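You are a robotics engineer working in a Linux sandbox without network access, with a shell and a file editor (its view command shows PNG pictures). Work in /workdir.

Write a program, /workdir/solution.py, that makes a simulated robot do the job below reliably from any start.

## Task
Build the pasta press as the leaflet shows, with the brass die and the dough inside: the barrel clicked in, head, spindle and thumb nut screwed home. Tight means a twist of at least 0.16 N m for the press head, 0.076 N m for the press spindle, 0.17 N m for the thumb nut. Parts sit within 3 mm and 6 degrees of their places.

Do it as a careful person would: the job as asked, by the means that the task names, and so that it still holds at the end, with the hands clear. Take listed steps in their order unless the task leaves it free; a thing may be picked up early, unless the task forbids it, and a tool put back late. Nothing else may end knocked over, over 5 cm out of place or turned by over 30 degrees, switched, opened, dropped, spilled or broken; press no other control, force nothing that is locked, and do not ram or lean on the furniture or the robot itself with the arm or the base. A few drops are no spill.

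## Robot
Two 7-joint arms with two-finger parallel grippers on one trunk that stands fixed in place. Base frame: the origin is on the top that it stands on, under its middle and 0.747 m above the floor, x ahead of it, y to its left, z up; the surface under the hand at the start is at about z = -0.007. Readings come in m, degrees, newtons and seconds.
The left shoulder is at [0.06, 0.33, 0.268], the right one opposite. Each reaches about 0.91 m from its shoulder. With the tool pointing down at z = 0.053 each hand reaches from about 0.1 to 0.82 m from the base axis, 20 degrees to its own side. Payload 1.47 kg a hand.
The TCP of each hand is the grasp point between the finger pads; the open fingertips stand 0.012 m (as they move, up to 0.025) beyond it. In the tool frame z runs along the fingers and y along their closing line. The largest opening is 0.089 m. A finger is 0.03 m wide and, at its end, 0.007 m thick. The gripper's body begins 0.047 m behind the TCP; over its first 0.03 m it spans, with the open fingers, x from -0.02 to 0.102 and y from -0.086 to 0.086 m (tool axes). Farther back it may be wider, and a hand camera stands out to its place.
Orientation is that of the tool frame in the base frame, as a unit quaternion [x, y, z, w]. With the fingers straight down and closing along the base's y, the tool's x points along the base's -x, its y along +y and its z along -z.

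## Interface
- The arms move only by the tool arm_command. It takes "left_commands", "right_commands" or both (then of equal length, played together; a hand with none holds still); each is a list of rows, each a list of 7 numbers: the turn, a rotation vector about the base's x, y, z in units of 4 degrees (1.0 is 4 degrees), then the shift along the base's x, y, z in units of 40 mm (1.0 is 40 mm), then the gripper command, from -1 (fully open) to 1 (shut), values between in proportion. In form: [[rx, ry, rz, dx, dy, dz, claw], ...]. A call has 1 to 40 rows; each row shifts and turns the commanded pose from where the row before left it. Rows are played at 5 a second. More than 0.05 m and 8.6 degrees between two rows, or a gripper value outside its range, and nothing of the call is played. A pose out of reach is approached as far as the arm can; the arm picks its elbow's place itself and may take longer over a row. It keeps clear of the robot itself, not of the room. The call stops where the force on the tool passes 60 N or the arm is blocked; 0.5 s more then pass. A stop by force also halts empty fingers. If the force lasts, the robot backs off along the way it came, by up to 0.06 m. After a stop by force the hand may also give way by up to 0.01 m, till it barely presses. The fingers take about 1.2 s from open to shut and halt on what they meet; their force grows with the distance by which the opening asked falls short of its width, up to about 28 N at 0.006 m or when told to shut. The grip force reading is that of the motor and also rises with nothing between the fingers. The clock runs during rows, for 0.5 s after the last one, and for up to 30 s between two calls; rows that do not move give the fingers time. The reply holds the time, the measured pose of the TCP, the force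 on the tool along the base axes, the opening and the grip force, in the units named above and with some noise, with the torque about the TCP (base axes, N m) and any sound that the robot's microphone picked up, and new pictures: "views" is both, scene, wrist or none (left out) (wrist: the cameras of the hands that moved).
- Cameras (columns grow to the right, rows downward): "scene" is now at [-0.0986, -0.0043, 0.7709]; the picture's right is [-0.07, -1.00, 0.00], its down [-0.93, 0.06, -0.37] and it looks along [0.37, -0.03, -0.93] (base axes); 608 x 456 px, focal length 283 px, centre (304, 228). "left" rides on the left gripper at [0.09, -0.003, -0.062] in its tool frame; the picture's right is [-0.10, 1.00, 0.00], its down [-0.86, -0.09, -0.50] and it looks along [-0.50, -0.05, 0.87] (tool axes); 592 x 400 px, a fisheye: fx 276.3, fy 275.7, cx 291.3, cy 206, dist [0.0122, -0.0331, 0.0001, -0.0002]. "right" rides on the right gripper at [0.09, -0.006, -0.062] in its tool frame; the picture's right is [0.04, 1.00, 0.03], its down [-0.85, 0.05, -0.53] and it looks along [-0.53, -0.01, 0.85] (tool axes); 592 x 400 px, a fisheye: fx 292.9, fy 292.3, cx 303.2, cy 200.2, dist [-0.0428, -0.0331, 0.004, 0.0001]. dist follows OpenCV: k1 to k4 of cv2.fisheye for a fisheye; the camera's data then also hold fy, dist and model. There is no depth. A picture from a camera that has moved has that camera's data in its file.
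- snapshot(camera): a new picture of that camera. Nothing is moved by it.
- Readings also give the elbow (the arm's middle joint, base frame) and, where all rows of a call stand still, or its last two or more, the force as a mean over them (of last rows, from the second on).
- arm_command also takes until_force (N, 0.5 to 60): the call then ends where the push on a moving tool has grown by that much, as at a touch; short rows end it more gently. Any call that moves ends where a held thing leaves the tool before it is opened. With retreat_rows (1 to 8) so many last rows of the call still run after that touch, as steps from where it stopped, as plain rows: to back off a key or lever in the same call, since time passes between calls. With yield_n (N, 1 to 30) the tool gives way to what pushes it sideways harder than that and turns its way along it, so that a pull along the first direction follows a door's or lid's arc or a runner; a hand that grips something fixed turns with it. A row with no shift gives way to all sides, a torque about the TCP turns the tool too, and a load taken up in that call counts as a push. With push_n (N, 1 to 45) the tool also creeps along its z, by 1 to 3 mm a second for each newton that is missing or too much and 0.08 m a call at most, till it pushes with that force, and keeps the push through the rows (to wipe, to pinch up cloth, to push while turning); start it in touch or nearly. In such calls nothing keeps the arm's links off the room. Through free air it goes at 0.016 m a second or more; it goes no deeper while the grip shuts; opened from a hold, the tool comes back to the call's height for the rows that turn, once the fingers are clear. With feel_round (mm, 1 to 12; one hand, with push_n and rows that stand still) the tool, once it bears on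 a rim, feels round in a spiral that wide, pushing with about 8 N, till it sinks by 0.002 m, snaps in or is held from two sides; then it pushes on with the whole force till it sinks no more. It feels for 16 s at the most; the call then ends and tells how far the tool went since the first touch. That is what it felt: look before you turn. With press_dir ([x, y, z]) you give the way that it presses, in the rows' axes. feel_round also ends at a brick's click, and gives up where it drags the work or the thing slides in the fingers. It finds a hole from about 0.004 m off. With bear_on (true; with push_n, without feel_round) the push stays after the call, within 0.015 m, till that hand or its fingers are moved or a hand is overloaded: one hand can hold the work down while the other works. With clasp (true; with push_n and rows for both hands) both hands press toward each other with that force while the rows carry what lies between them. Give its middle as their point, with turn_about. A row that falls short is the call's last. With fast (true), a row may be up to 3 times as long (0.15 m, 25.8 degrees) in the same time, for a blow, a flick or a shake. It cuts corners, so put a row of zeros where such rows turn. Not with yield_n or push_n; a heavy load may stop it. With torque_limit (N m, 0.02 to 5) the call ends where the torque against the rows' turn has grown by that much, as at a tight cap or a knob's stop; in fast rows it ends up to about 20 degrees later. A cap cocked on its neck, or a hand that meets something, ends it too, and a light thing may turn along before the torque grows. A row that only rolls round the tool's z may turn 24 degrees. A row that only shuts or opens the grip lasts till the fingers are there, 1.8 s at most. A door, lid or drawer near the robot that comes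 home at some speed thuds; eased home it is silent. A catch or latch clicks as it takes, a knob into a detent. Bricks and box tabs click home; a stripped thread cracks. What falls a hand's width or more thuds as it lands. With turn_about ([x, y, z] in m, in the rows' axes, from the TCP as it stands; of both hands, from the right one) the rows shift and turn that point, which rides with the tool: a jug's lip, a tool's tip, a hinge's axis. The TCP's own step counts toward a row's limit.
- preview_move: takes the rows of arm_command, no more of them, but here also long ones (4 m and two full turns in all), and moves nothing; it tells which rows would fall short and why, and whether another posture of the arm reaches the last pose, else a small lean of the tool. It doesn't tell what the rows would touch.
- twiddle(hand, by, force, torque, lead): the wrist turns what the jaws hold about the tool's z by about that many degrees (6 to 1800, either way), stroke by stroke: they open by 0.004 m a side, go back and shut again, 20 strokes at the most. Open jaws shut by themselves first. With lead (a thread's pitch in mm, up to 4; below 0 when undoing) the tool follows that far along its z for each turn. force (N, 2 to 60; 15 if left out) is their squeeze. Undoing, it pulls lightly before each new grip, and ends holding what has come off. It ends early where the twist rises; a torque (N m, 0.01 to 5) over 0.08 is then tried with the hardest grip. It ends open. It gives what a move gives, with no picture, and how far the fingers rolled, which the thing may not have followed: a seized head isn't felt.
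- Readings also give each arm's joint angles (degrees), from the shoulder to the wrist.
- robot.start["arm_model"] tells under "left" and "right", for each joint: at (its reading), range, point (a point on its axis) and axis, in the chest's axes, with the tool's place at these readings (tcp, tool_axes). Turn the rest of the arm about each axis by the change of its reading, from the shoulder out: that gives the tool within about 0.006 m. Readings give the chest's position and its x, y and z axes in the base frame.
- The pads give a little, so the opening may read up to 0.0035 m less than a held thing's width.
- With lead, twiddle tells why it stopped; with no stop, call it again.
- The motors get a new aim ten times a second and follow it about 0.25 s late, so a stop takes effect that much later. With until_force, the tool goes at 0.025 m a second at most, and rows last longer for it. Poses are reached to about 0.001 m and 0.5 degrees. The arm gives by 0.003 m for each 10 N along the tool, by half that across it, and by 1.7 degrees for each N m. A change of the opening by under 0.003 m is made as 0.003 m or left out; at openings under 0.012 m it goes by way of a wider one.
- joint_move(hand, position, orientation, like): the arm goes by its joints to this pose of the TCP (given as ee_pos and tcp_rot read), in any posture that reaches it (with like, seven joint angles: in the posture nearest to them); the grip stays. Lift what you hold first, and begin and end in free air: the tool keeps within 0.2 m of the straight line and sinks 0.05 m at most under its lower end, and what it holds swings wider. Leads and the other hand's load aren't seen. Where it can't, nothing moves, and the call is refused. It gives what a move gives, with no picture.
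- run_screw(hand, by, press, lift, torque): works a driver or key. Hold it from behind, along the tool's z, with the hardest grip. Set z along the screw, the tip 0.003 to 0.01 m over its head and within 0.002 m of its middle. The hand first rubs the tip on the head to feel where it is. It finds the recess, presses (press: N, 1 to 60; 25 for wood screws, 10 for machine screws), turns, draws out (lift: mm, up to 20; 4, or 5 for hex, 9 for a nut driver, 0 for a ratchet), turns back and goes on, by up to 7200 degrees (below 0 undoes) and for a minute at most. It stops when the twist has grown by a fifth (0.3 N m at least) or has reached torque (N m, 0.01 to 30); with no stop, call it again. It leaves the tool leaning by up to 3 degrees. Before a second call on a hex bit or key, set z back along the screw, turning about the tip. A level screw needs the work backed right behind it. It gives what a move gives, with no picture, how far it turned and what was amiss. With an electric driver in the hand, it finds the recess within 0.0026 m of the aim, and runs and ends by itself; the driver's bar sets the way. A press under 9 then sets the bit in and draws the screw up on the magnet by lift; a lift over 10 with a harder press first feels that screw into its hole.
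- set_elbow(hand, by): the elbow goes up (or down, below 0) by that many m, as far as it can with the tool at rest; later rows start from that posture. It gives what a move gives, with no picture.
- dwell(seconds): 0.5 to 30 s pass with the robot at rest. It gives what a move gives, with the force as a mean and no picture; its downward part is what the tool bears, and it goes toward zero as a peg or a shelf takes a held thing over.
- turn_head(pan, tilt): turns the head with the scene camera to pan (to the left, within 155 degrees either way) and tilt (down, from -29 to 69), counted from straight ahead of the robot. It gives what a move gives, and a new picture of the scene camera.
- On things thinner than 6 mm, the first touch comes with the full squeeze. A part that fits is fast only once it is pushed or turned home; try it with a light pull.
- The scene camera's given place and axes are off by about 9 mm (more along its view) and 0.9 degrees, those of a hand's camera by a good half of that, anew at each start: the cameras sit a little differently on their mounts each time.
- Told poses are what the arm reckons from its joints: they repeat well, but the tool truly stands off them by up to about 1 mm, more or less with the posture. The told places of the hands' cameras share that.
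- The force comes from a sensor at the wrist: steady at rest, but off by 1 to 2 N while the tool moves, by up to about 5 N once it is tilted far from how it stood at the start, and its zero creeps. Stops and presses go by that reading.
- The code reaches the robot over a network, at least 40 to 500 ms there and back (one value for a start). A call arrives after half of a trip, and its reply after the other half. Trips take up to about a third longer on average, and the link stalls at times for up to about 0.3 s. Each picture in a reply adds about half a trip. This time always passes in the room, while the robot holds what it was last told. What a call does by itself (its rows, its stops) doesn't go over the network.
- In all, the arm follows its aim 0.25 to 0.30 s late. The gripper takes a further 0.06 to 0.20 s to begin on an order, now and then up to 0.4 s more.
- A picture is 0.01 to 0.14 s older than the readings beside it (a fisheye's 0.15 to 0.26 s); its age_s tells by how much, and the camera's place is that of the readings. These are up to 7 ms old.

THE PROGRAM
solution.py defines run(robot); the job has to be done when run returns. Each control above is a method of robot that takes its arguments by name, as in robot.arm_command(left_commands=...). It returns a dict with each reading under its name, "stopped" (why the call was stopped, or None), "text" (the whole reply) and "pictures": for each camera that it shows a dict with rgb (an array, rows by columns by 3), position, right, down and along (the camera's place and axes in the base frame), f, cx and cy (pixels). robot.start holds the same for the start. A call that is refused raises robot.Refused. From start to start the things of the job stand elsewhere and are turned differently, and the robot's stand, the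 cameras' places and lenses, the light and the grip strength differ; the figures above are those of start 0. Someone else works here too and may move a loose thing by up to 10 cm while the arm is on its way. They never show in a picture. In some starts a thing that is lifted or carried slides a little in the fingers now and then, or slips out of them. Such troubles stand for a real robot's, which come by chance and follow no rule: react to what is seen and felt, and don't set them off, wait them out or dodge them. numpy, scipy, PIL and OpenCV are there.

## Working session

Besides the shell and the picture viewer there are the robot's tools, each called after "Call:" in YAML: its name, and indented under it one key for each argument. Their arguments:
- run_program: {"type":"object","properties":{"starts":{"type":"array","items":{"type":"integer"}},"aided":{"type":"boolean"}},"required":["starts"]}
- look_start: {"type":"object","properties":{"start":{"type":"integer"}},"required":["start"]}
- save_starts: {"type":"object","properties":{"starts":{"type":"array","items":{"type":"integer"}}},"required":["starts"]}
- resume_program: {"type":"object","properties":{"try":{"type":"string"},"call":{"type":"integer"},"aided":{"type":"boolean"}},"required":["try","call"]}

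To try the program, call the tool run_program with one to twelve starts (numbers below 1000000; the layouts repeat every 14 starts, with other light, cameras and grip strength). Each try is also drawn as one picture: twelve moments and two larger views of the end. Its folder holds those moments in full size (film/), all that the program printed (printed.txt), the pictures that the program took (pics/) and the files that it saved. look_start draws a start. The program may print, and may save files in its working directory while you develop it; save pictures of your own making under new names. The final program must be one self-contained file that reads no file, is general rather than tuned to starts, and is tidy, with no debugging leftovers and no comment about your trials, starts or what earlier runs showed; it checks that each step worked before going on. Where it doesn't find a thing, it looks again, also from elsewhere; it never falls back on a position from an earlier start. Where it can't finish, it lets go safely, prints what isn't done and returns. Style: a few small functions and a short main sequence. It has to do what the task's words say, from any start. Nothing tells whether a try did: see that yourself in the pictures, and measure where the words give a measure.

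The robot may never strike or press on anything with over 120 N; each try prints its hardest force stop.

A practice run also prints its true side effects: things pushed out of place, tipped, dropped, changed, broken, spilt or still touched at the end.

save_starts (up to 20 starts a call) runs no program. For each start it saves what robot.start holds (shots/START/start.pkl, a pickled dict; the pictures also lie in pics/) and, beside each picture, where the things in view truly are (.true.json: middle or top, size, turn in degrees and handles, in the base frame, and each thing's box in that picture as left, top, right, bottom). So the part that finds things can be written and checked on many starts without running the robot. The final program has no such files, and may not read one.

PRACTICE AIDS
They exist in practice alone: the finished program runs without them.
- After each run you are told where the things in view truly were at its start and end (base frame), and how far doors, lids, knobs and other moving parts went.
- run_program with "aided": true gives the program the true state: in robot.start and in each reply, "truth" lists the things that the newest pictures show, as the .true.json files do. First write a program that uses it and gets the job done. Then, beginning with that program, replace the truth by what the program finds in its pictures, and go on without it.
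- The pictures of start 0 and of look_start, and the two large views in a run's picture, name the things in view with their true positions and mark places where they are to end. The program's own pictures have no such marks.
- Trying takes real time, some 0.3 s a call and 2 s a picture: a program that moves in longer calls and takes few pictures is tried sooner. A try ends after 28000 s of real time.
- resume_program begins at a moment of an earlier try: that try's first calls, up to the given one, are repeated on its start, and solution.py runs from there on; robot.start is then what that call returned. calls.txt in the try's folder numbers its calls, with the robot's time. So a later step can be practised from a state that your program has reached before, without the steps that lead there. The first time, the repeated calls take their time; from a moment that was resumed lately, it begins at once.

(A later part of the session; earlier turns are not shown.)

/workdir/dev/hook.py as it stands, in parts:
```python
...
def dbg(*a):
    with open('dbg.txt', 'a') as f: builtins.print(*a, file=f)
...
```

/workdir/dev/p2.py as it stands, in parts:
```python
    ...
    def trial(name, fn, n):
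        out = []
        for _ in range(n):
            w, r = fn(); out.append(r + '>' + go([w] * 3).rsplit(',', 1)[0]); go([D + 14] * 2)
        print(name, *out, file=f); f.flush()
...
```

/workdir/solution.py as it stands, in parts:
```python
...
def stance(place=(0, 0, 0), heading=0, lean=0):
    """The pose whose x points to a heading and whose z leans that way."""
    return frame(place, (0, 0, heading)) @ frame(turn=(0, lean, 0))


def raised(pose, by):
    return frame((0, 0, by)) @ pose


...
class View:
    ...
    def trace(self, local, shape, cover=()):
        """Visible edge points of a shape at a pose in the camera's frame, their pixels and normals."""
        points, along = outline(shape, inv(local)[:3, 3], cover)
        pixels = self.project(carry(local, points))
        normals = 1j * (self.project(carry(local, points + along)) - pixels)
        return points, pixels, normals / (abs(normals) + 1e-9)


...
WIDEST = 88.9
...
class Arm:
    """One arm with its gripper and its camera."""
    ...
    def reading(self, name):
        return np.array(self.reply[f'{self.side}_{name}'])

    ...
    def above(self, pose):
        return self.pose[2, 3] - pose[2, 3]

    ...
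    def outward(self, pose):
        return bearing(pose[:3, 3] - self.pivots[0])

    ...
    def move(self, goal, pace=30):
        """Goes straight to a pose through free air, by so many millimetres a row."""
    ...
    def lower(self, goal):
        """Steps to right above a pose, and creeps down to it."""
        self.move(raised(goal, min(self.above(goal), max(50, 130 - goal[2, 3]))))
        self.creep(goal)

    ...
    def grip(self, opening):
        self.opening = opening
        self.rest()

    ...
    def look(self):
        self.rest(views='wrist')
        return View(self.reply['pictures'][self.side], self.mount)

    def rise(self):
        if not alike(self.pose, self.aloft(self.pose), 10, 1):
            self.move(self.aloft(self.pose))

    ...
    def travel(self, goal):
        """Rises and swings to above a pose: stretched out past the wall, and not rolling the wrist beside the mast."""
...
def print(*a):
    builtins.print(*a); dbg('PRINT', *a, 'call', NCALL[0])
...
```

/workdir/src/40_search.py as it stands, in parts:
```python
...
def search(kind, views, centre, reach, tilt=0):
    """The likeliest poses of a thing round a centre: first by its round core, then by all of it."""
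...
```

```bash
cd /workdir && for s in 115 120 100 112; do echo == $s; cut -c1-230 runs/036_start$s/out.txt; done
```

```text
== 115
D 34.0 [0.034, 0.034, 0.034]
moving 4.8 -2.4,0.8,2.0sL>4.0,3.0 3.6,1.0,2.2sL>4.0,1.4 4.4,1.2,2.2s>4.4,1.5 4.8,2.0,2.3s>5.2,2.1 4.4,1.5,2.4s>4.4,1.3 5.2,1.9,2.5s>5.2,2.4
moving 6 5.2,2.5,2.3s>5.2,2.0 5.2,2.5,2.5s>5.2,2.5 5.6,3.1,2.3s>5.6,2.5 0.4,1.0,1.9sL>5.6,1.9 -2.4,0.6,2.1sL>6.0,2.8 5.6,2.1,2.3s>5.6,1.8
moving 7.2 6.4,2.7,2.3s>6.4,3.0 6.4,3.0,2.3s>6.4,2.9 6.4,3.5,2.3s>6.4,2.7 6.4,2.6,2.3s>6.4,2.9 6.4,3.4,2.3s>6.4,2.8 6.4,3.3,2.5s>6.4,2.5
ramp 4.8 4.4,0.1,3.6sL>4.0,1.5 4.8,0.9,2.9s>4.8,1.0 1.2,0.3,3.1sL>4.8,1.0 4.4,1.2,3.0sL>4.8,1.6 4.4,1.4,3.0sL>4.4,0.9 1.6,0.4,3.4sL>4.4,0.8
ramp 6 5.2,2.7,3.6sL>5.2,1.7 6.0,1.8,2.9s>6.0,2.1 5.6,1.2,2.9s>5.6,1.3 6.0,1.9,3.0s>6.0,1.8 5.6,0.9,2.9s>5.6,1.8 -3.2,0.9,3.4sL>5.6,1.5
direct 3 2.8,0.0,1.7s>2.8,0.1 2.8,0.0,1.7s>2.8,0.0 2.8,0.2,1.7s>2.8,0.0 2.8,0.1,1.7s>2.8,0.1 2.8,0.1,1.7s>2.8,0.0 2.8,0.1,1.7s>2.8,0.0
direct 4.8 4.4,0.5,1.7s>4.4,0.9 4.8,1.0,1.7s>4.8,1.4 4.4,0.5,1.6s>4.4,0.9 4.0,1.3,1.7s>4.0,0.7 4.8,1.1,1.8s>4.8,1.2 4.4,1.0,1.8s>4.4,1.0
direct 6 5.6,1.5,1.8s>5.6,1.7 6.4,2.1,1.9s>6.4,2.1 5.6,1.6,1.7s>5.6,1.4 4.8,3.7,2.0sL>5.6,1.3 6.0,2.5,2.3s>6.0,2.1 5.6,2.0,1.7s>5.6,1.4
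direct 7.2 6.4,2.2,1.7s>6.4,2.5 6.4,2.9,1.7s>6.4,2.9 6.4,3.2,1.7s>6.4,2.5 6.4,2.5,1.7s>6.4,2.8 6.4,2.9,1.7s>6.4,3.0 6.4,2.8,1.7s>6.4,2.7
moving 8 0.0,0.0,2.2sL>7.6,3.4
  check 5.6,0.0,2.0sL>5.2,1.2
moving 9 8.0,3.7,2.3s>8.0,3.6
  check 5.6,1.3,2.3s>5.6,0.4
moving 10 7.6,4.4,2.4sL>9.2,3.3
  check 6.4,0.0,2.3s>6.4,0.1
moving 11 10.0,4.2,2.3s>10.0,4.2
  check 6.0,0.1,2.3s>6.0,0.0
moving 12 12.8,0.0,3.7s>10.0,6.9
  check 6.4,0.0,2.4s>6.4,0.1
== 120
D 36.0 [0.036, 0.036, 0.036]
moving 4.8 3.6,2.5,2.1s>4.0,2.9 4.0,3.0,2.2s>4.0,2.2 4.0,2.4,2.2s>4.0,2.4 4.0,2.5,2.2s>4.0,2.9 4.0,2.5,2.2s>4.0,3.3 4.0,2.6,2.2s>4.0,2.8
moving 6 4.4,4.2,2.2s>4.4,4.0 4.4,3.3,2.2s>4.4,3.0 4.0,2.7,2.4s>4.0,3.4 4.8,4.0,2.2s>4.8,4.0 4.4,4.1,2.2s>4.4,3.6 4.4,3.4,2.4s>4.4,3.7
moving 7.2 5.2,4.8,2.2s>5.2,5.2 4.8,4.5,2.2s>4.8,4.2 5.2,4.4,2.4s>5.2,4.8 5.2,5.1,2.2s>5.2,5.1 4.8,4.4,2.4s>4.8,4.2 5.2,4.8,2.4s>5.2,4.5
ramp 4.8 3.6,2.3,3.0s>3.6,3.0 3.6,2.5,3.0s>3.6,2.1 3.6,2.6,3.0s>3.6,2.3 3.6,2.4,3.0s>3.6,2.6 3.6,2.1,3.0s>3.6,2.9 3.6,2.1,3.4s>3.6,2.5
ramp 6 4.4,3.5,3.2s>4.4,3.6 4.4,3.7,3.2s>4.4,3.6 4.4,3.4,3.0s>4.4,3.8 4.4,3.6,3.4s>4.4,3.7 4.8,3.4,3.2s>4.8,3.3 4.8,3.7,3.6s>4.8,4.3
direct 3 2.4,1.3,1.5s>2.4,1.5 2.4,1.3,1.8sL>2.4,1.4 2.8,1.5,1.6s>2.8,1.7 2.4,1.1,1.6s>2.4,1.8 2.8,1.6,1.6s>2.8,1.9 2.4,1.7,1.5s>2.4,0.4
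direct 4.8 3.6,1.8,1.6s>3.6,2.5 3.6,2.4,1.6s>3.6,2.3 3.6,2.6,1.6s>3.6,2.2 3.6,3.0,1.6s>3.6,2.4 3.6,2.9,1.8s>3.6,2.9 3.6,2.8,1.6s>3.6,2.2
direct 6 4.4,3.3,1.6s>4.4,3.6 4.4,3.0,1.6s>4.4,3.4 4.0,3.4,1.8s>4.0,3.0 4.8,3.7,1.6s>4.8,4.1 4.4,3.3,1.6s>4.4,3.5 4.4,3.3,1.6s>4.4,3.5
direct 7.2 5.2,4.8,1.6s>5.2,4.8 4.8,4.2,1.8s>4.8,4.8 5.2,5.0,1.6s>5.2,4.7 5.2,4.4,1.8s>5.2,4.6 4.8,3.7,1.6s>4.8,4.4 5.2,4.7,1.8s>5.2,4.5
moving 8 5.2,4.9,2.2s>5.2,4.9
  check 4.4,3.9,2.2s>4.4,3.4
moving 9 6.0,6.5,2.4s>6.0,5.7
  check 4.8,4.2,2.4s>4.8,3.9
moving 10 6.8,7.8,2.3s>6.8,8.3
  check 4.4,3.8,2.2s>4.4,4.0
moving 11 6.8,9.3,2.4s>6.8,9.1
  check 4.8,4.3,2.2s>4.8,4.3
moving 12 7.6,10.6,2.4s>7.6,10.6
  check 4.4,3.7,2.2s>4.4,3.4
== 100
D 36.0 [0.036, 0.036, 0.036]
== 112
D 37.0 [0.036, 0.036, 0.036]
moving 4.8 5.0,0.1,2.4s>5.0,0.0 5.0,0.0,2.2s>5.0,0.0 5.0,0.0,2.2s>5.0,0.0 5.0,0.1,2.2s>5.0,0.1 5.0,0.0,2.3s>5.0,0.0 5.0,0.0,2.2s>5.0,0.1
moving 6 6.2,0.3,2.1s>6.2,0.1 6.2,0.0,2.2s>6.2,0.0 6.2,0.1,2.2s>6.2,0.1 6.2,0.1,2.2s>6.2,0.1 6.2,0.0,2.2s>6.2,0.0 6.2,0.1,2.3s>6.2,0.0
moving 7.2 7.0,0.1,2.2s>7.0,0.0 7.0,0.0,2.2s>7.0,0.1 7.0,0.1,2.4s>7.0,0.0 7.0,0.0,2.2s>7.0,0.0 7.0,0.1,2.2s>7.0,0.0 7.0,0.1,2.4s>7.0,0.0
ramp 4.8 5.0,0.1,2.8s>5.0,0.1 5.0,0.1,2.9s>5.0,0.1 5.0,0.1,2.8s>5.0,0.2 5.0,0.0,2.8s>5.0,0.1 5.0,0.0,2.8s>5.0,0.0 5.0,0.1,2.8s>5.0,0.0
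ramp 6 6.2,0.1,3.0s>6.2,0.1 6.2,0.0,2.8s>6.2,0.0 6.2,0.1,2.9s>6.2,0.2 6.2,0.1,2.8s>6.2,0.0 6.2,0.0,2.9s>6.2,0.0 6.2,0.0,3.0s>6.2,0.1
direct 3 3.0,0.1,1.6s>3.0,0.1 3.0,0.0,1.6s>3.0,0.2 3.0,0.1,1.6s>3.0,0.1 3.0,0.0,1.6s>3.0,0.0 3.0,0.1,1.6s>3.0,0.0 3.0,0.0,1.7s>3.0,0.0
direct 4.8 5.0,0.1,1.6s>5.0,0.1 5.0,0.0,1.6s>5.0,0.1 5.0,0.1,1.6s>5.0,0.0 5.0,0.1,1.6s>5.0,0.1 5.0,0.1,1.8s>5.0,0.0 5.0,0.2,1.6s>5.0,0.1
direct 6 6.2,0.1,1.6s>6.2,0.2 6.2,0.1,1.6s>6.2,0.1 6.2,0.0,1.6s>6.2,0.2 6.2,0.1,1.6s>6.2,0.1 6.2,0.2,1.6s>6.2,0.1 6.2,0.2,1.5s>6.2,0.0
direct 7.2 7.0,0.0,1.6s>7.0,0.1 7.0,0.0,1.5s>7.0,0.0 7.0,0.0,1.8s>7.0,0.0 7.4,0.1,1.7s>7.4,0.0 7.4,0.0,1.6s>7.4,0.1 7.4,0.0,1.6s>7.4,0.0
moving 8 8.2,0.1,2.2s>8.2,0.1
  check 6.2,0.0,2.2s>6.2,0.0
moving 9 9.4,0.1,2.2s>9.4,0.1
  check 6.2,0.1,2.2s>6.2,0.1
moving 10 10.2,0.1,2.1s>10.2,0.1
  check 6.2,0.1,2.2s>6.2,0.0
moving 11 11.4,0.1,2.3s>11.4,0.0
  check 6.2,0.1,2.4s>6.2,0.0
moving 12 12.2,0.1,2.2s>12.2,0.0
  check 6.2,0.2,2.2s>6.2,0.1
```

```bash
cd /workdir && cat > dev/p3.py <<'EOF'

def run(robot):
    T = {t['name']: t for t in robot.start['truth']}['pasta dough']
    c = 1e3 * np.array(T['centre']); foot, top = 1e3 * np.array(T['foot_top_z']); D = top - foot
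    arm = Arm(robot, 'left' if c[1] > 0 else 'right', stance((699, -26, -8)))
    f = open('out.txt', 'w'); print('D', D, T.get('size'), file=f)
    goal = stance((*c[:2], foot + 16)); goal = stance(goal[:3, 3], arm.outward(goal))
    arm.grip(D + 14); arm.travel(goal); arm.move(raised(goal, 60)); arm.look()
    T = {t['name']: t for t in arm.reply['truth']}['pasta dough']; goal[:2, 3] = 1e3 * np.array(T['centre'][:2])
    arm.lower(goal)
    def go(ws, dz=0):
        t = arm.reply['time']
        arm.reply = robot.arm_command(**{arm.side + '_commands': [[0, 0, 0, 0, 0, dz / 40, 1 - 2 * w / WIDEST] for i, w in enumerate(ws)]})
        return '%.1f,%.1f,%.1fs%s' % (D - arm.width, arm.reading('finger_force'), arm.reply['time'] - t, 'L' * ('left the tool' in arm.reply['text']))
    for force in (3, 4, 5):
        for i in range(8):
            t = arm.reply['time']
            arm.reply = robot.twiddle(hand=arm.side, by=-6, force=force, lead=-1)
            tx = [l[:150] for l in arm.reply['text'].split('\n') if not l.startswith(('hardest', 'left_', 'right_', 'chest', 'head pan', 'time', arm.side + ' joints allow', 'pictures'))]
            a = '%.1f,%.1f,%.1fs z%.1f' % (D - arm.width, arm.reading('finger_force'), arm.reply['time'] - t, arm.above(goal))
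            w = arm.width - (1, 1.5, 2, 2.5)[i % 4]
            print(force, a, '%.1f' % (D - w), go([w] * 3), go([w] * 3), tx if i < 2 else '', file=f); f.flush()
            go([D + 14] * 2); arm.move(goal)
    arm.rise()
EOF
cat src/[0-9]*.py dev/p3.py > solution.py
```

```text
(no output)
```

Call:
run_program:
  starts: [115,125]
  aided: true

```text
start 115: the program ran to its end; ended at 290 s after 131 calls; force stops 0; side effects: pp dough broken; picture: runs/037_start115/film.png
truly, at the start (base frame, m): brass die middle [0.112, 0.221, 0.008], turned -66.0 degrees; pasta dough middle [0.348, 0.178, 0.017], turned -124.0 degrees; press piston middle [0.188, 0.217, 0.01], turned -115.0 degrees; press crank middle [0.049, -0.202, 0.022], turned -73.0 degrees; press barrel middle [0.213, 0.089, 0.042], turned -38.0 degrees; press head middle [0.144, -0.17, 0.014], turned -82.0 degrees; press spindle middle [0.253, -0.141, 0.055], turned -105.0 degrees; thumb nut middle [0.225, -0.271, 0.007], turned -66.0 degrees; pasta press leaflet middle [0.431, -0.152, 0.125], turned -88.0 degrees; dowel middle [0.29, 0.421, 0.023], turned 177.0 degrees; dowel middle [0.242, 0.424, 0.023], turned 177.0 degrees; dowel middle [0.193, 0.426, 0.023], turned 177.0 degrees; dowel rest middle [0.216, 0.425, 0.011], turned -93.0 degrees; mill paddle middle [0.233, -0.457, 0.045], turned -63.0 degrees; dowel middle [0.141, 0.429, 0.023], turned -3.0 degrees; spindle block middle [0.253, -0.141, 0.016], turned -105.0 degrees
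truly, at the end (base frame, m): brass die middle [0.112, 0.221, 0.008], turned -66.0 degrees; pasta dough middle [0.347, 0.178, 0.017], turned -107.0 degrees; press piston middle [0.188, 0.217, 0.01], turned -115.0 degrees; press crank middle [0.049, -0.202, 0.022], turned -73.0 degrees; press barrel middle [0.213, 0.089, 0.042], turned -38.0 degrees; press head middle [0.144, -0.17, 0.014], turned -82.0 degrees; press spindle middle [0.253, -0.141, 0.055], turned -105.0 degrees; thumb nut middle [0.225, -0.271, 0.007], turned -66.0 degrees; pasta press leaflet middle [0.431, -0.152, 0.125], turned -88.0 degrees; dowel middle [0.29, 0.421, 0.023], turned 177.0 degrees; mill paddle middle [0.233, -0.457, 0.045], turned -63.0 degrees; dowel middle [0.242, 0.424, 0.023], turned 177.0 degrees; spindle block middle [0.253, -0.141, 0.016], turned -105.0 degrees; steel die middle [0.084, 0.117, 0.008], turned -73.0 degrees; dowel middle [0.193, 0.426, 0.023], turned 177.0 degrees; dowel rest middle [0.216, 0.425, 0.011], turned -93.0 degrees

start 125: the program ran to its end; ended at 288 s after 133 calls; force stops 0; side effects: pp dough broken; picture: runs/037_start125/film.png
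truly, at the start (base frame, m): brass die middle [0.177, -0.073, -0.001], turned -77.0 degrees; pasta dough middle [0.258, -0.152, 0.008], turned -80.0 degrees; press piston middle [0.091, -0.159, 0.001], turned -66.0 degrees; press crank middle [0.054, -0.484, 0.014], turned -89.0 degrees; press barrel middle [0.227, -0.243, 0.034], turned -55.0 degrees; press head middle [0.187, -0.507, 0.005], turned -62.0 degrees; press spindle middle [0.285, -0.456, 0.047], turned -107.0 degrees; thumb nut middle [0.156, -0.607, -0.001], turned -75.0 degrees; sieve disk middle [0.182, -0.81, 0.002], turned -84.0 degrees; dowel middle [0.225, 0.094, 0.012], turned 6.0 degrees; mill paddle middle [0.319, -0.781, 0.04], turned -54.0 degrees; dowel middle [0.182, 0.09, 0.012], turned 6.0 degrees; cross bar middle [0.084, -0.981, 0.0], turned 6.0 degrees
truly, at the end (base frame, m): brass die middle [0.177, -0.073, -0.001], turned -77.0 degrees; pasta dough middle [0.257, -0.154, 0.008], turned -65.0 degrees; press piston middle [0.091, -0.159, 0.001], turned -66.0 degrees; press crank middle [0.054, -0.484, 0.014], turned -89.0 degrees; press barrel middle [0.227, -0.243, 0.034], turned -55.0 degrees; press head middle [0.187, -0.507, 0.005], turned -62.0 degrees; press spindle middle [0.285, -0.456, 0.047], turned -107.0 degrees; thumb nut middle [0.156, -0.607, -0.001], turned -75.0 degrees; steel die middle [0.081, -0.238, -0.001], turned -64.0 degrees; dowel middle [0.225, 0.094, 0.012], turned 6.0 degrees; dowel middle [0.182, 0.09, 0.012], turned 6.0 degrees; pasta press leaflet middle [0.485, -0.391, 0.135], turned -73.0 degrees; dowel middle [0.14, 0.085, 0.012], turned 6.0 degrees; dowel rest middle [0.162, 0.088, 0.001], turned -84.0 degrees; dowel middle [0.097, 0.081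, 0.012], turned 6.0 degrees
```

```bash
cd /workdir && for s in 115 125; do echo == $s; cut -c1-330 runs/037_start$s/out.txt; done
```

```text
== 115
D 34.0 [0.034, 0.034, 0.034]
3 11.2,0.0,5.5s z0.4 12.2 11.2,0.0,1.3s 11.2,0.0,1.3s ['fingers rolled: -6.0', 'strokes: 1']
3 13.2,0.1,5.4s z0.2 14.7 13.2,0.0,1.3s 13.2,0.0,1.3s ['fingers rolled: -6.0', 'strokes: 1']
3 14.0,0.0,5.7s z-0.4 16.0 16.8,0.6,1.3s 16.8,0.9,1.3s 
3 12.8,0.1,5.7s z0.1 15.3 16.0,0.1,1.3s 16.0,0.0,1.3s 
3 14.0,0.0,5.5s z0.0 15.0 14.0,0.0,1.3s 14.0,0.1,1.3s 
3 13.2,0.0,5.7s z-0.4 14.7 13.2,0.0,1.3s 13.2,0.0,1.3s 
3 14.4,0.2,5.7s z-0.7 16.4 17.2,0.5,1.3s 17.2,1.1,1.3s 
3 14.4,0.0,5.4s z0.2 16.9 17.2,1.2,1.3s 17.2,0.9,1.3s 
4 14.8,0.0,5.4s z-0.3 15.8 14.8,0.0,1.4s 14.8,0.1,1.3s ['fingers rolled: -6.0', 'strokes: 1']
4 14.4,0.0,5.4s z-0.5 15.9 14.4,0.1,1.3s 14.4,0.1,1.3s ['fingers rolled: -6.0', 'strokes: 1']
4 14.4,0.0,5.7s z0.3 16.4 17.2,1.1,1.3s 17.2,1.1,1.3s 
4 14.4,0.1,5.4s z0.0 16.9 17.2,0.5,1.3s 17.2,1.6,1.3s 
4 14.4,0.1,5.5s z0.7 15.4 14.4,0.1,1.3s 14.4,0.1,1.2s 
4 14.4,0.1,5.5s z-0.7 15.9 14.4,0.1,1.3s 14.4,0.1,1.3s 
4 14.8,0.1,5.4s z0.3 16.8 17.2,0.2,1.3s 17.2,1.1,1.3s 
4 14.4,0.0,5.4s z0.2 16.9 17.2,0.9,1.3s 17.2,0.6,1.3s 
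5 14.4,0.1,5.4s z0.0 15.4 14.4,0.1,1.3s 14.4,0.2,1.3s ['fingers rolled: -6.0', 'strokes: 1']
5 14.8,0.1,5.5s z0.2 16.3 14.8,0.1,1.3s 14.8,0.0,1.3s ['fingers rolled: -6.0', 'strokes: 1']
5 14.8,0.0,5.7s z-0.1 16.8 17.2,1.2,1.3s 17.2,0.9,1.3s 
5 14.4,0.0,5.4s z0.3 16.9 17.2,0.7,1.3s 17.2,0.9,1.3s 
5 14.8,0.1,5.4s z0.1 15.8 14.8,0.2,1.3s 14.8,0.0,1.3s 
5 14.4,0.0,5.4s z-0.2 15.9 14.4,0.0,1.4s 14.4,0.0,1.3s 
5 14.8,0.0,5.4s z0.6 16.8 17.2,1.2,1.3s 17.2,0.6,1.3s 
5 14.4,0.1,5.7s z-0.4 16.9 17.2,0.6,1.3s 17.2,0.9,1.3s 
== 125
D 35.0 [0.035, 0.035, 0.035]
3 11.9,0.1,5.3s z0.2 12.9 11.9,0.1,1.3s 11.9,0.1,1.3s ['fingers rolled: -6.0', 'strokes: 1']
3 15.5,0.1,5.6s z-0.2 17.0 17.8,0.9,1.3s 17.8,0.1,1.3s ['fingers rolled: -6.0', 'strokes: 1']
3 15.9,0.0,5.3s z0.2 17.9 18.2,0.7,1.3s 18.2,1.1,1.2s 
3 15.9,0.0,5.4s z0.2 18.4 18.2,0.4,1.2s 18.2,0.9,1.3s 
3 15.5,0.1,5.3s z-0.2 16.5 15.5,0.1,1.3s 15.5,0.0,1.3s 
3 15.5,0.1,5.0s z-0.4 17.0 15.5,0.1,1.3s 15.5,0.0,1.3s 
3 15.9,0.1,5.3s z0.4 17.9 18.2,1.3,1.3s 18.2,0.9,1.3s 
3 15.9,0.0,5.3s z-0.2 18.4 18.2,0.9,1.4s 18.2,0.9,1.3s 
4 15.5,0.0,5.3s z0.6 16.5 15.5,0.0,1.3s 15.5,0.1,1.3s ['fingers rolled: -6.0', 'strokes: 1']
4 15.9,0.1,5.4s z0.3 17.4 18.2,1.4,1.2s 18.2,0.9,1.3s ['fingers rolled: -6.0', 'strokes: 1']
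4 15.9,0.2,5.4s z0.1 17.9 18.2,1.4,1.4s 18.2,1.1,1.2s 
4 15.5,0.0,5.3s z-0.7 18.0 18.2,0.7,1.3s 18.2,0.3,1.3s 
4 15.9,0.0,5.6s z0.2 16.9 15.9,0.1,1.3s 15.9,0.1,1.2s 
4 15.9,0.1,5.3s z-0.2 17.4 18.2,0.7,1.3s 18.2,0.8,1.3s 
4 15.5,0.1,5.6s z-0.3 17.5 18.2,0.5,1.3s 18.2,0.1,1.3s 
4 15.5,0.0,5.3s z-0.5 18.0 18.2,0.7,1.3s 18.2,0.1,1.3s 
5 15.5,0.0,5.4s z0.3 16.5 15.5,0.0,1.2s 15.5,0.0,1.3s ['fingers rolled: -6.0', 'strokes: 1']
5 15.9,0.1,5.3s z0.0 17.4 18.2,0.9,1.3s 18.2,0.7,1.3s ['fingers rolled: -6.0', 'strokes: 1']
5 15.5,0.1,5.3s z-0.3 17.5 18.2,0.6,1.3s 18.2,1.0,1.3s 
5 15.9,0.1,5.3s z0.4 18.4 18.2,0.8,1.3s 18.2,1.0,1.3s 
5 15.9,0.1,5.7s z0.0 16.9 15.9,0.0,1.3s 15.9,0.0,1.2s 
5 15.9,0.0,5.3s z-0.3 17.4 18.2,1.0,1.3s 18.2,0.5,1.3s 
5 15.5,0.0,5.3s z-0.4 17.5 18.2,0.9,1.3s 18.2,0.9,1.3s 
5 15.9,0.1,5.6s z0.1 18.4 18.2,0.4,1.3s 18.2,1.0,1.3s 
```

```bash
cd /workdir && python - <<'EOF'
s=open('dev/p3.py').read()
i=s.index("    for force in (3, 4, 5):")
s=s[:i]+'''    def trace(w0, w):
        go([w0] * 3)
        t = arm.reply['time']
        r = robot.arm_command(**{arm.side + '_commands': [[0, 0, 0, 0, 0, 0.01, 1 - 2 * w / WIDEST]]})
        out = []
        for i in range(8):
            out.append('%.2f:%.1f,%.1f%s' % (r['time'] - t, D - 1000 * r[arm.side + '_gripper_width'], r[arm.side + '_finger_force'], 'L' * ('left the tool' in r['text'])))
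            r = robot.preview_move(**{arm.side + '_commands': [[0, 0, 0, 0, 0, 0.01, 1 - 2 * w / WIDEST]]})
            if 'time' not in r: r = robot.snapshot(camera='scene')
        print('%.1f' % (D - w), *out, go([w] * 3), file=f); f.flush()
        go([w0] * 2); arm.opening = w0; arm.move(goal)
    for w0 in (14, 14, 14, 14, 24, 24, 24, 34, 34, 34, 44, 44, 44):
        trace(D + w0, D - 6)
    arm.rise()
'''
open('dev/p3.py','w').write(s)
EOF
cat src/[0-9]*.py dev/p3.py > solution.py
```

```text
(no output)
```

Call:
run_program:
  starts: [115]
  aided: true

```text
start 115: the program crashed; ended at 19 s after 11 calls; force stops 0; side effects: pp dough is still touched; picture: runs/038_start115/film.png
truly, at the start (base frame, m): brass die middle [0.112, 0.221, 0.008], turned -66.0 degrees; pasta dough middle [0.348, 0.178, 0.017], turned -124.0 degrees; press piston middle [0.188, 0.217, 0.01], turned -115.0 degrees; press crank middle [0.049, -0.202, 0.022], turned -73.0 degrees; press barrel middle [0.213, 0.089, 0.042], turned -38.0 degrees; press head middle [0.144, -0.17, 0.014], turned -82.0 degrees; press spindle middle [0.253, -0.141, 0.055], turned -105.0 degrees; thumb nut middle [0.225, -0.271, 0.007], turned -66.0 degrees; pasta press leaflet middle [0.431, -0.152, 0.125], turned -88.0 degrees; dowel middle [0.29, 0.421, 0.023], turned 177.0 degrees; dowel middle [0.242, 0.424, 0.023], turned 177.0 degrees; dowel middle [0.193, 0.426, 0.023], turned 177.0 degrees; dowel rest middle [0.216, 0.425, 0.011], turned -93.0 degrees; mill paddle middle [0.233, -0.457, 0.045], turned -63.0 degrees; dowel middle [0.141, 0.429, 0.023], turned -3.0 degrees; spindle block middle [0.253, -0.141, 0.016], turned -105.0 degrees
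truly, at the end (base frame, m): brass die middle [0.112, 0.221, 0.008], turned -66.0 degrees; pasta dough middle [0.348, 0.178, 0.017], turned -124.0 degrees; press piston middle [0.188, 0.217, 0.01], turned -115.0 degrees; press crank middle [0.049, -0.202, 0.022], turned -73.0 degrees; press barrel middle [0.213, 0.089, 0.042], turned -38.0 degrees; press head middle [0.144, -0.17, 0.014], turned -82.0 degrees; press spindle middle [0.253, -0.141, 0.055], turned -105.0 degrees; thumb nut middle [0.225, -0.271, 0.007], turned -66.0 degrees; dowel middle [0.29, 0.421, 0.023], turned 177.0 degrees; dowel middle [0.242, 0.424, 0.023], turned 177.0 degrees; steel die middle [0.084, 0.117, 0.008], turned -73.0 degrees; dowel rest middle [0.216, 0.425, 0.011], turned -93.0 degrees; dowel middle [0.193, 0.426, 0.023], turned 177.0 degrees; dowel middle [0.141, 0.429, 0.023], turned -3.0 degrees; pasta press leaflet middle [0.431, -0.152, 0.125], turned -88.0 degrees; spindle block middle [0.253, -0.141, 0.016], turned -105.0 degrees
Traceback (most recent call last):
  File "solution.py", line 1217, in run
    trace(D + w0, D - 6)
    ~~~~~^^^^^^^^^^^^^^^
  File "solution.py", line 1211, in trace
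    out.append('%.2f:%.1f,%.1f%s' % (r['time'] - t, D - 1000 * r[arm.side + '_gripper_width'], r[arm.side + '_finger_force'], 'L' * ('left the tool' in r['text'])))
                                     ~^^^^^^^^
KeyError: 'time'
```

```bash
cd /workdir && for s in 115; do echo == $s; cut -c1-330 runs/038_start$s/out.txt; tail -5 runs/038_start$s/printed.txt; done
```

```text
== 115
D 34.0 [0.034, 0.034, 0.034]
    ~~~~~^^^^^^^^^^^^^^^
  File "solution.py", line 1211, in trace
    out.append('%.2f:%.1f,%.1f%s' % (r['time'] - t, D - 1000 * r[arm.side + '_gripper_width'], r[arm.side + '_finger_force'], 'L' * ('left the tool' in r['text'])))
                                     ~^^^^^^^^
KeyError: 'time'
```

```bash
cd /workdir && python - <<'EOF'
s=open('dev/p3.py').read()
i=s.index("    def trace(w0, w):")
s=s[:i]+'''    def trial(seq, rows, n):
        out = []
        for _ in range(n):
            r = [go([D + x] * rows) for x in seq]
            e = go([D + seq[-1]] * 3)
            out.append('l' * any('L' in x for x in r[:-1]) + r[-1] + '>' + e.split(',')[1] + 'L' * ('L' in e)); go([D + 14] * 2)
        print(seq, rows, *out, file=f); f.flush()
    trial((3, -0.5, -3.7, -7), 3, 12)
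    trial((-1, -7), 3, 12)
    trial((2, -7), 3, 12)
    trial((-7,), 1, 12)
    trial((-7,), 3, 12)
    arm.rise()
'''
open('dev/p3.py','w').write(s)
EOF
cat src/[0-9]*.py dev/p3.py > solution.py
```

```text
(no output)
```

Call:
run_program:
  starts: [115,125,113]
  aided: true

```text
start 115: the program ran to its end; ended at 382 s after 249 calls; force stops 0; side effects: pp dough broken; picture: runs/039_start115/film.png
truly, at the start (base frame, m): brass die middle [0.112, 0.221, 0.008], turned -66.0 degrees; pasta dough middle [0.348, 0.178, 0.017], turned -124.0 degrees; press piston middle [0.188, 0.217, 0.01], turned -115.0 degrees; press crank middle [0.049, -0.202, 0.022], turned -73.0 degrees; press barrel middle [0.213, 0.089, 0.042], turned -38.0 degrees; press head middle [0.144, -0.17, 0.014], turned -82.0 degrees; press spindle middle [0.253, -0.141, 0.055], turned -105.0 degrees; thumb nut middle [0.225, -0.271, 0.007], turned -66.0 degrees; pasta press leaflet middle [0.431, -0.152, 0.125], turned -88.0 degrees; dowel middle [0.29, 0.421, 0.023], turned 177.0 degrees; dowel middle [0.242, 0.424, 0.023], turned 177.0 degrees; dowel middle [0.193, 0.426, 0.023], turned 177.0 degrees; dowel rest middle [0.216, 0.425, 0.011], turned -93.0 degrees; mill paddle middle [0.233, -0.457, 0.045], turned -63.0 degrees; dowel middle [0.141, 0.429, 0.023], turned -3.0 degrees; spindle block middle [0.253, -0.141, 0.016], turned -105.0 degrees
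truly, at the end (base frame, m): brass die middle [0.112, 0.221, 0.008], turned -66.0 degrees; pasta dough middle [0.35, 0.176, 0.017], turned -127.0 degrees; press piston middle [0.188, 0.217, 0.01], turned -115.0 degrees; press crank middle [0.049, -0.202, 0.022], turned -73.0 degrees; press barrel middle [0.213, 0.089, 0.042], turned -38.0 degrees; press head middle [0.144, -0.17, 0.014], turned -82.0 degrees; press spindle middle [0.253, -0.141, 0.055], turned -105.0 degrees; thumb nut middle [0.225, -0.271, 0.007], turned -66.0 degrees; pasta press leaflet middle [0.431, -0.152, 0.125], turned -88.0 degrees; dowel middle [0.29, 0.421, 0.023], turned 177.0 degrees; mill paddle middle [0.233, -0.457, 0.045], turned -63.0 degrees; dowel middle [0.242, 0.424, 0.023], turned 177.0 degrees; spindle block middle [0.253, -0.141, 0.016], turned -105.0 degrees; steel die middle [0.084, 0.117, 0.008], turned -73.0 degrees; dowel middle [0.193, 0.426, 0.023], turned 177.0 degrees; dowel rest middle [0.216, 0.425, 0.011], turned -93.0 degrees

start 125: the program ran to its end; ended at 378 s after 248 calls; force stops 0; side effects: pp dough broken; picture: runs/039_start125/film.png
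truly, at the start (base frame, m): brass die middle [0.177, -0.073, -0.001], turned -77.0 degrees; pasta dough middle [0.258, -0.152, 0.008], turned -80.0 degrees; press piston middle [0.091, -0.159, 0.001], turned -66.0 degrees; press crank middle [0.054, -0.484, 0.014], turned -89.0 degrees; press barrel middle [0.227, -0.243, 0.034], turned -55.0 degrees; press head middle [0.187, -0.507, 0.005], turned -62.0 degrees; press spindle middle [0.285, -0.456, 0.047], turned -107.0 degrees; thumb nut middle [0.156, -0.607, -0.001], turned -75.0 degrees; sieve disk middle [0.182, -0.81, 0.002], turned -84.0 degrees; dowel middle [0.225, 0.094, 0.012], turned 6.0 degrees; mill paddle middle [0.319, -0.781, 0.04], turned -54.0 degrees; dowel middle [0.182, 0.09, 0.012], turned 6.0 degrees; cross bar middle [0.084, -0.981, 0.0], turned 6.0 degrees
truly, at the end (base frame, m): brass die middle [0.177, -0.073, -0.001], turned -77.0 degrees; pasta dough middle [0.258, -0.151, 0.008], turned -81.0 degrees; press piston middle [0.091, -0.159, 0.001], turned -66.0 degrees; press crank middle [0.054, -0.484, 0.014], turned -89.0 degrees; press barrel middle [0.227, -0.243, 0.034], turned -55.0 degrees; press head middle [0.187, -0.507, 0.005], turned -62.0 degrees; press spindle middle [0.285, -0.456, 0.047], turned -107.0 degrees; thumb nut middle [0.156, -0.607, -0.001], turned -75.0 degrees; steel die middle [0.081, -0.238, -0.001], turned -64.0 degrees; dowel middle [0.225, 0.094, 0.012], turned 6.0 degrees; dowel middle [0.182, 0.09, 0.012], turned 6.0 degrees; pasta press leaflet middle [0.485, -0.391, 0.135], turned -73.0 degrees; dowel middle [0.14, 0.085, 0.012], turned 6.0 degrees; dowel rest middle [0.162, 0.088, 0.001], turned -84.0 degrees; dowel middle [0.097, 0.081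, 0.012], turned 6.0 degrees

start 113: the program crashed; ended at 6 s after 3 calls; force stops 0; side effects: none; picture: runs/039_start113/film.png
truly, at the start (base frame, m): brass die middle [0.426, 0.126, -0.001], turned 68.0 degrees; pasta dough middle [0.296, 0.342, 0.008], turned 45.0 degrees; press piston middle [0.431, 0.247, 0.001], turned 20.0 degrees; press crank middle [0.71, 0.399, 0.013], turned 25.0 degrees; press barrel middle [0.404, 0.327, 0.032], turned 70.0 degrees; press head middle [0.638, 0.262, 0.005], turned 68.0 degrees; press spindle middle [0.6, 0.458, 0.044], turned 17.0 degrees; thumb nut middle [0.511, 0.496, -0.001], turned 38.0 degrees; pasta press leaflet middle [0.379, 0.604, 0.121], turned 42.0 degrees; spindle block middle [0.6, 0.458, 0.007], turned 17.0 degrees; rack head middle [0.226, -0.149, 0.003], turned 133.0 degrees; steel die middle [0.48, 0.18, -0.001], turned 63.0 degrees
truly, at the end (base frame, m): brass die middle [0.426, 0.126, -0.001], turned 68.0 degrees; pasta dough middle [0.296, 0.342, 0.008], turned 45.0 degrees; press piston middle [0.431, 0.247, 0.001], turned 20.0 degrees; press crank middle [0.71, 0.399, 0.013], turned 25.0 degrees; press barrel middle [0.404, 0.327, 0.032], turned 70.0 degrees; press head middle [0.638, 0.262, 0.005], turned 68.0 degrees; press spindle middle [0.6, 0.458, 0.044], turned 17.0 degrees; thumb nut middle [0.511, 0.496, -0.001], turned 38.0 degrees; pasta press leaflet middle [0.379, 0.604, 0.121], turned 42.0 degrees; rack head middle [0.226, -0.149, 0.003], turned 133.0 degrees; steel die middle [0.48, 0.18, -0.001], turned 63.0 degrees; spindle block middle [0.6, 0.458, 0.007], turned 17.0 degrees
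Traceback (most recent call last):
  File "solution.py", line 1198, in run
    arm.grip(D + 14); arm.travel(goal); arm.move(raised(goal, 60)); arm.look()
                      ~~~~~~~~~~^^^^^^
  File "solution.py", line 638, in travel
    self.swing(end)
    ~~~~~~~~~~^^^^^
  File "solution.py", line 626, in swing
    raise Trouble(f'the {self.side} arm fell short')
<run_path>.Trouble: the left arm fell short
```

```bash
cd /workdir && for s in 115 125 113; do echo == $s; cut -c1-330 runs/039_start$s/out.txt; tail -5 runs/039_start$s/printed.txt; done
```

```text
== 115
D 34.0 [0.034, 0.034, 0.034]
(3, -0.5, -3.7, -7) 3 l4.8,3.4,1.8sL>2.1 5.2,4.1,1.8sL>2.3 6.0,3.1,1.9sL>2.4L 7.2,2.4,1.3s>2.5 7.2,2.6,1.3s>1.8 7.2,2.6,1.3s>2.0 6.4,1.6,1.3s>1.8 7.2,2.3,1.3s>2.1 6.8,1.8,1.3s>2.5 7.2,2.3,1.3s>3.5 6.4,1.8,1.3s>1.6 6.8,2.3,1.3s>2.1
(-1, -7) 3 6.4,1.4,1.5s>1.2 7.2,2.3,1.8s>1.9 6.4,1.5,1.5s>1.7 7.2,2.4,1.8s>2.1 6.8,1.6,1.5s>1.5 6.0,3.8,1.7sL>1.6 7.2,2.7,1.5s>1.8 6.8,1.7,1.5s>2.1 -1.6,0.9,1.8sL>2.0 6.8,1.3,1.5s>2.0 7.2,2.5,1.7s>2.5 6.4,1.2,1.5s>1.3
(2, -7) 3 7.2,1.9,1.9s>2.0 6.4,2.1,1.7s>1.4 7.2,2.1,1.9s>2.4 6.4,0.8,1.7s>1.7 7.2,2.4,1.7s>2.6 6.4,1.0,1.7s>1.3 6.0,3.3,1.9sL>1.5 7.2,2.3,1.5s>1.8 6.8,1.8,1.5s>2.0 7.2,2.0,1.9s>1.4 6.8,1.4,1.7s>1.8 7.2,2.7,1.7s>2.1
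(-7,) 1 6.8,1.7,1.5s>1.2 7.2,3.1,1.3s>2.8 6.8,1.8,1.5s>2.3 7.2,2.3,1.5s>2.4 6.4,2.1,1.3s>1.4 7.2,2.4,1.5s>2.6 6.8,1.7,1.3s>1.3 0.4,1.3,2.2sL>2.8 7.2,2.7,1.4s>2.1 6.8,1.3,1.3s>1.8 6.4,1.8,1.8sL>1.0 7.2,2.6,1.3s>1.8
(-7,) 3 6.8,1.8,1.7s>1.1 7.2,2.6,1.7s>2.1 7.6,2.1,1.9s>2.4 7.2,2.3,1.9s>2.4 7.6,2.0,1.9s>1.9 7.2,2.3,1.7s>2.4 6.8,1.5,1.8s>1.5 7.6,2.4,1.8s>1.9 7.2,2.2,1.7s>2.3 6.8,1.4,1.7s>1.0 7.6,2.5,1.7s>2.1 7.6,2.1,2.0s>2.3
== 125
D 35.0 [0.035, 0.035, 0.035]
(3, -0.5, -3.7, -7) 3 l6.0,5.7,1.5s>5.5 l-0.3,0.8,1.8sL>4.1L 3.0,1.2,1.7sL>0.5L 6.3,0.6,2.0sL>1.3 6.6,1.4,1.3s>1.4 6.9,2.5,1.3s>1.4 6.6,2.2,1.3s>1.0 6.9,2.1,1.3s>1.9 6.6,1.3,1.3s>1.3 6.9,2.4,1.3s>1.9 6.6,1.9,1.3s>1.4 7.3,2.4,1.3s>2.5
(-1, -7) 3 7.3,2.5,1.8s>2.3 6.9,2.2,1.7s>1.6 6.6,1.9,1.5s>1.3 6.9,2.0,1.6s>2.1 6.6,1.6,1.5s>1.5 6.9,1.6,1.5s>1.9 6.6,1.7,1.5s>2.0 7.3,2.7,1.5s>2.1 6.9,1.8,1.5s>1.7 6.6,1.5,1.5s>1.1 6.9,1.7,1.7s>2.0 6.6,2.0,1.5s>1.8
(2, -7) 3 7.3,2.0,1.6s>2.6 6.6,1.8,1.5s>1.6 7.3,2.3,1.9s>2.4 6.6,1.7,1.5s>1.2 6.9,2.3,2.1s>2.4 6.6,2.1,1.5s>1.7 7.3,1.7,1.9s>2.1 6.6,1.6,1.4s>1.8 2.7,0.9,1.8sL>1.3 3.6,1.7,1.8sL>1.1 6.6,1.8,1.7s>1.6 7.3,2.2,1.7s>1.9
(-7,) 1 0.7,1.3,2.1sL>1.5L 6.6,1.9,1.3s>0.8 6.9,2.0,1.4s>2.3 6.6,2.1,1.3s>1.3 7.3,2.1,1.5s>2.0 -1.0,0.9,2.1sL>2.6L 6.6,1.8,1.3s>1.4 7.3,2.7,1.5s>2.3 -0.6,0.1,1.8s>6.3L 6.6,2.1,1.2s>1.0 7.3,2.0,1.5s>2.1 6.6,1.8,1.3s>1.6
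(-7,) 3 3.6,1.4,2.2sL>0.8L 6.6,1.4,1.6s>1.3 -2.6,0.5,2.0sL>2.0L 6.6,1.0,1.9s>1.1 6.6,2.0,2.2s>1.6 7.3,1.8,1.9s>2.4 6.6,1.4,1.7s>1.4 6.0,3.6,2.1sL>1.6 7.3,2.4,1.9s>1.7 6.6,1.5,1.7s>0.9 7.3,2.0,2.0s>2.0 6.6,1.7,1.7s>0.9
== 113
D 33.0 [0.032, 0.032, 0.032]
    self.swing(end)
    ~~~~~~~~~~^^^^^
  File "solution.py", line 626, in swing
    raise Trouble(f'the {self.side} arm fell short')
<run_path>.Trouble: the left arm fell short
```

```bash
cd /workdir && python - <<'EOF'
import glob,re
for f in sorted(glob.glob('runs/0*/dbg.txt')):
    L=open(f).read().split('\n'); S=None; step=None; out=[]; prev=None
    for l in L:
        if l.startswith('CAL'): S=float(l.split()[-1])
        if l.startswith('STEP'): step=l.split()[1]
        m=re.search(r' ([lr]) t(\d+) .* w([\d.]+) ([\d.]+)',l)
        if m and step=='dough' and 'take/' in l and S:
            out.append('%s c%.1f f%s%s'%(m[1],34*S-float(m[3]),m[4],' L'*('left the tool' in l))); prev=3
        elif m and prev:
            prev-=1; out[-1]+=' (%.1f %s%s)'%(34*S-float(m[3]),m[4],' L'*('left the tool' in l))
    if out: print(f[5:-8],S,' | '.join(out)[:200])
EOF
```

```text
031_start100 1.054 l c5.7 f5.7 (5.7 5.5) (5.7 5.8) (5.7 6.2)
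031_start104 1.036 r c5.1 f5.3 (5.1 5.2) (5.1 5.9) (5.1 5.9)
031_start105 1.047 l c5.2 f4.8 (5.2 5.1) (5.2 5.2) (5.2 4.8)
031_start107 1.026 l c4.9 f5.3 (4.9 4.7) (4.9 5.2) (4.9 5.9)
031_start109 1.003 l c5.3 f6.2 (5.3 6.0) (5.3 5.9) (5.3 5.5)
031_start112 1.062 l c5.3 f5.9 (5.7 5.3) (5.7 5.4) (5.7 5.4)
031_start127 0.954 l c4.8 f5.5 (4.8 5.9) (4.8 5.4) (4.8 5.0)
031_start145 1.047 l c5.1 f5.2 (5.1 5.0) (5.1 5.4) (5.1 5.3)
031_start150 1.082 l c5.1 f4.4 (5.1 4.6) (5.1 4.7) (5.1 4.6)
033_start100 1.053 l c5.7 f5.7 (5.7 6.0) (5.7 5.6) (5.7 6.0)
033_start102 0.928 l c4.8 f4.9 (4.8 5.3) (4.8 5.4) (4.8 5.4)
033_start104 1.038 r c4.9 f4.9 (4.9 5.5) (4.9 4.9) (4.9 5.0)
033_start105 1.047 l c5.2 f5.2 (5.2 5.2) (5.2 5.5) (5.2 5.3)
033_start107 1.028 l c5.5 f6.1 (5.5 5.8) (5.5 6.3) (5.5 5.6)
033_start111 1.013 r c5.3 f5.2 (5.3 5.2) (5.3 5.3) (5.3 5.2)
033_start112 1.064 l c5.4 f5.4 (5.4 5.1) (5.4 5.3) (5.4 5.8)
033_start115 1.007 l c5.0 f5.5 L (-9.4 0.0) (-9.4 0.0) (-54.6 0.1) | l c6.2 f2.6 (6.2 2.9) (6.2 2.5) (6.2 3.0)
033_start120 1.045 l c5.1 f5.0 (5.1 4.6) (5.1 4.6) (5.1 5.0)
033_start127 0.952 l c4.8 f5.2 (4.8 5.2) (4.8 5.9) (4.8 6.0)
033_start145 1.047 l c5.1 f4.7 (5.1 4.5) (5.1 5.4) (5.1 5.3)
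033_start150 1.068 l c5.2 f5.9 (5.2 4.6) (5.2 4.9) (5.2 4.4)
035_start109 1.001 l c3.6 f3.1 (3.6 3.3) (3.6 3.0) (3.6 2.8) | l c-2.1 f27.7 (-2.1 27.9) (-2.1 27.2) (-2.1 27.8)
035_start112 1.062 l c7.7 f0.0 (-6.3 0.2) (-6.3 0.1) (-52.7 0.1) | l c4.1 f3.1 (4.1 3.1) (4.1 2.5) (4.1 2.9) | l c-1.5 f27.6 (-1.5 28.0) (-1.5 28.3) (-1.5 28.0)
035_start113 0.952 l c4.9 f3.0 (4.9 2.8) (4.9 3.0) (4.9 3.2)
035_start120 1.043 l c3.5 f2.7 (3.5 2.7) (3.5 2.9) (3.5 2.4) | l c-1.7 f27.3 (-1.7 26.7) (-1.7 27.9) (-1.7 26.9)
035_start125 1.014 r c4.8 f1.8 (4.8 2.1) (4.8 1.8) (4.8 2.3)
035_start127 0.952 l c3.2 f2.6 (3.2 2.2) (3.2 2.9) (3.2 2.2) | l c-1.2 f28.1 (-1.2 27.4) (-1.2 28.1) (-1.2 27.4)
035_start145 1.047 l c3.9 f2.7 (3.9 2.0) (3.9 2.1) (3.9 2.6)
035_start150 1.075 l c3.4 f2.3 (3.4 2.6) (3.4 2.3) (3.4 2.3) | l c-1.8 f28.1 (-1.8 27.9) (-1.8 27.9) (-1.8 27.7)
```

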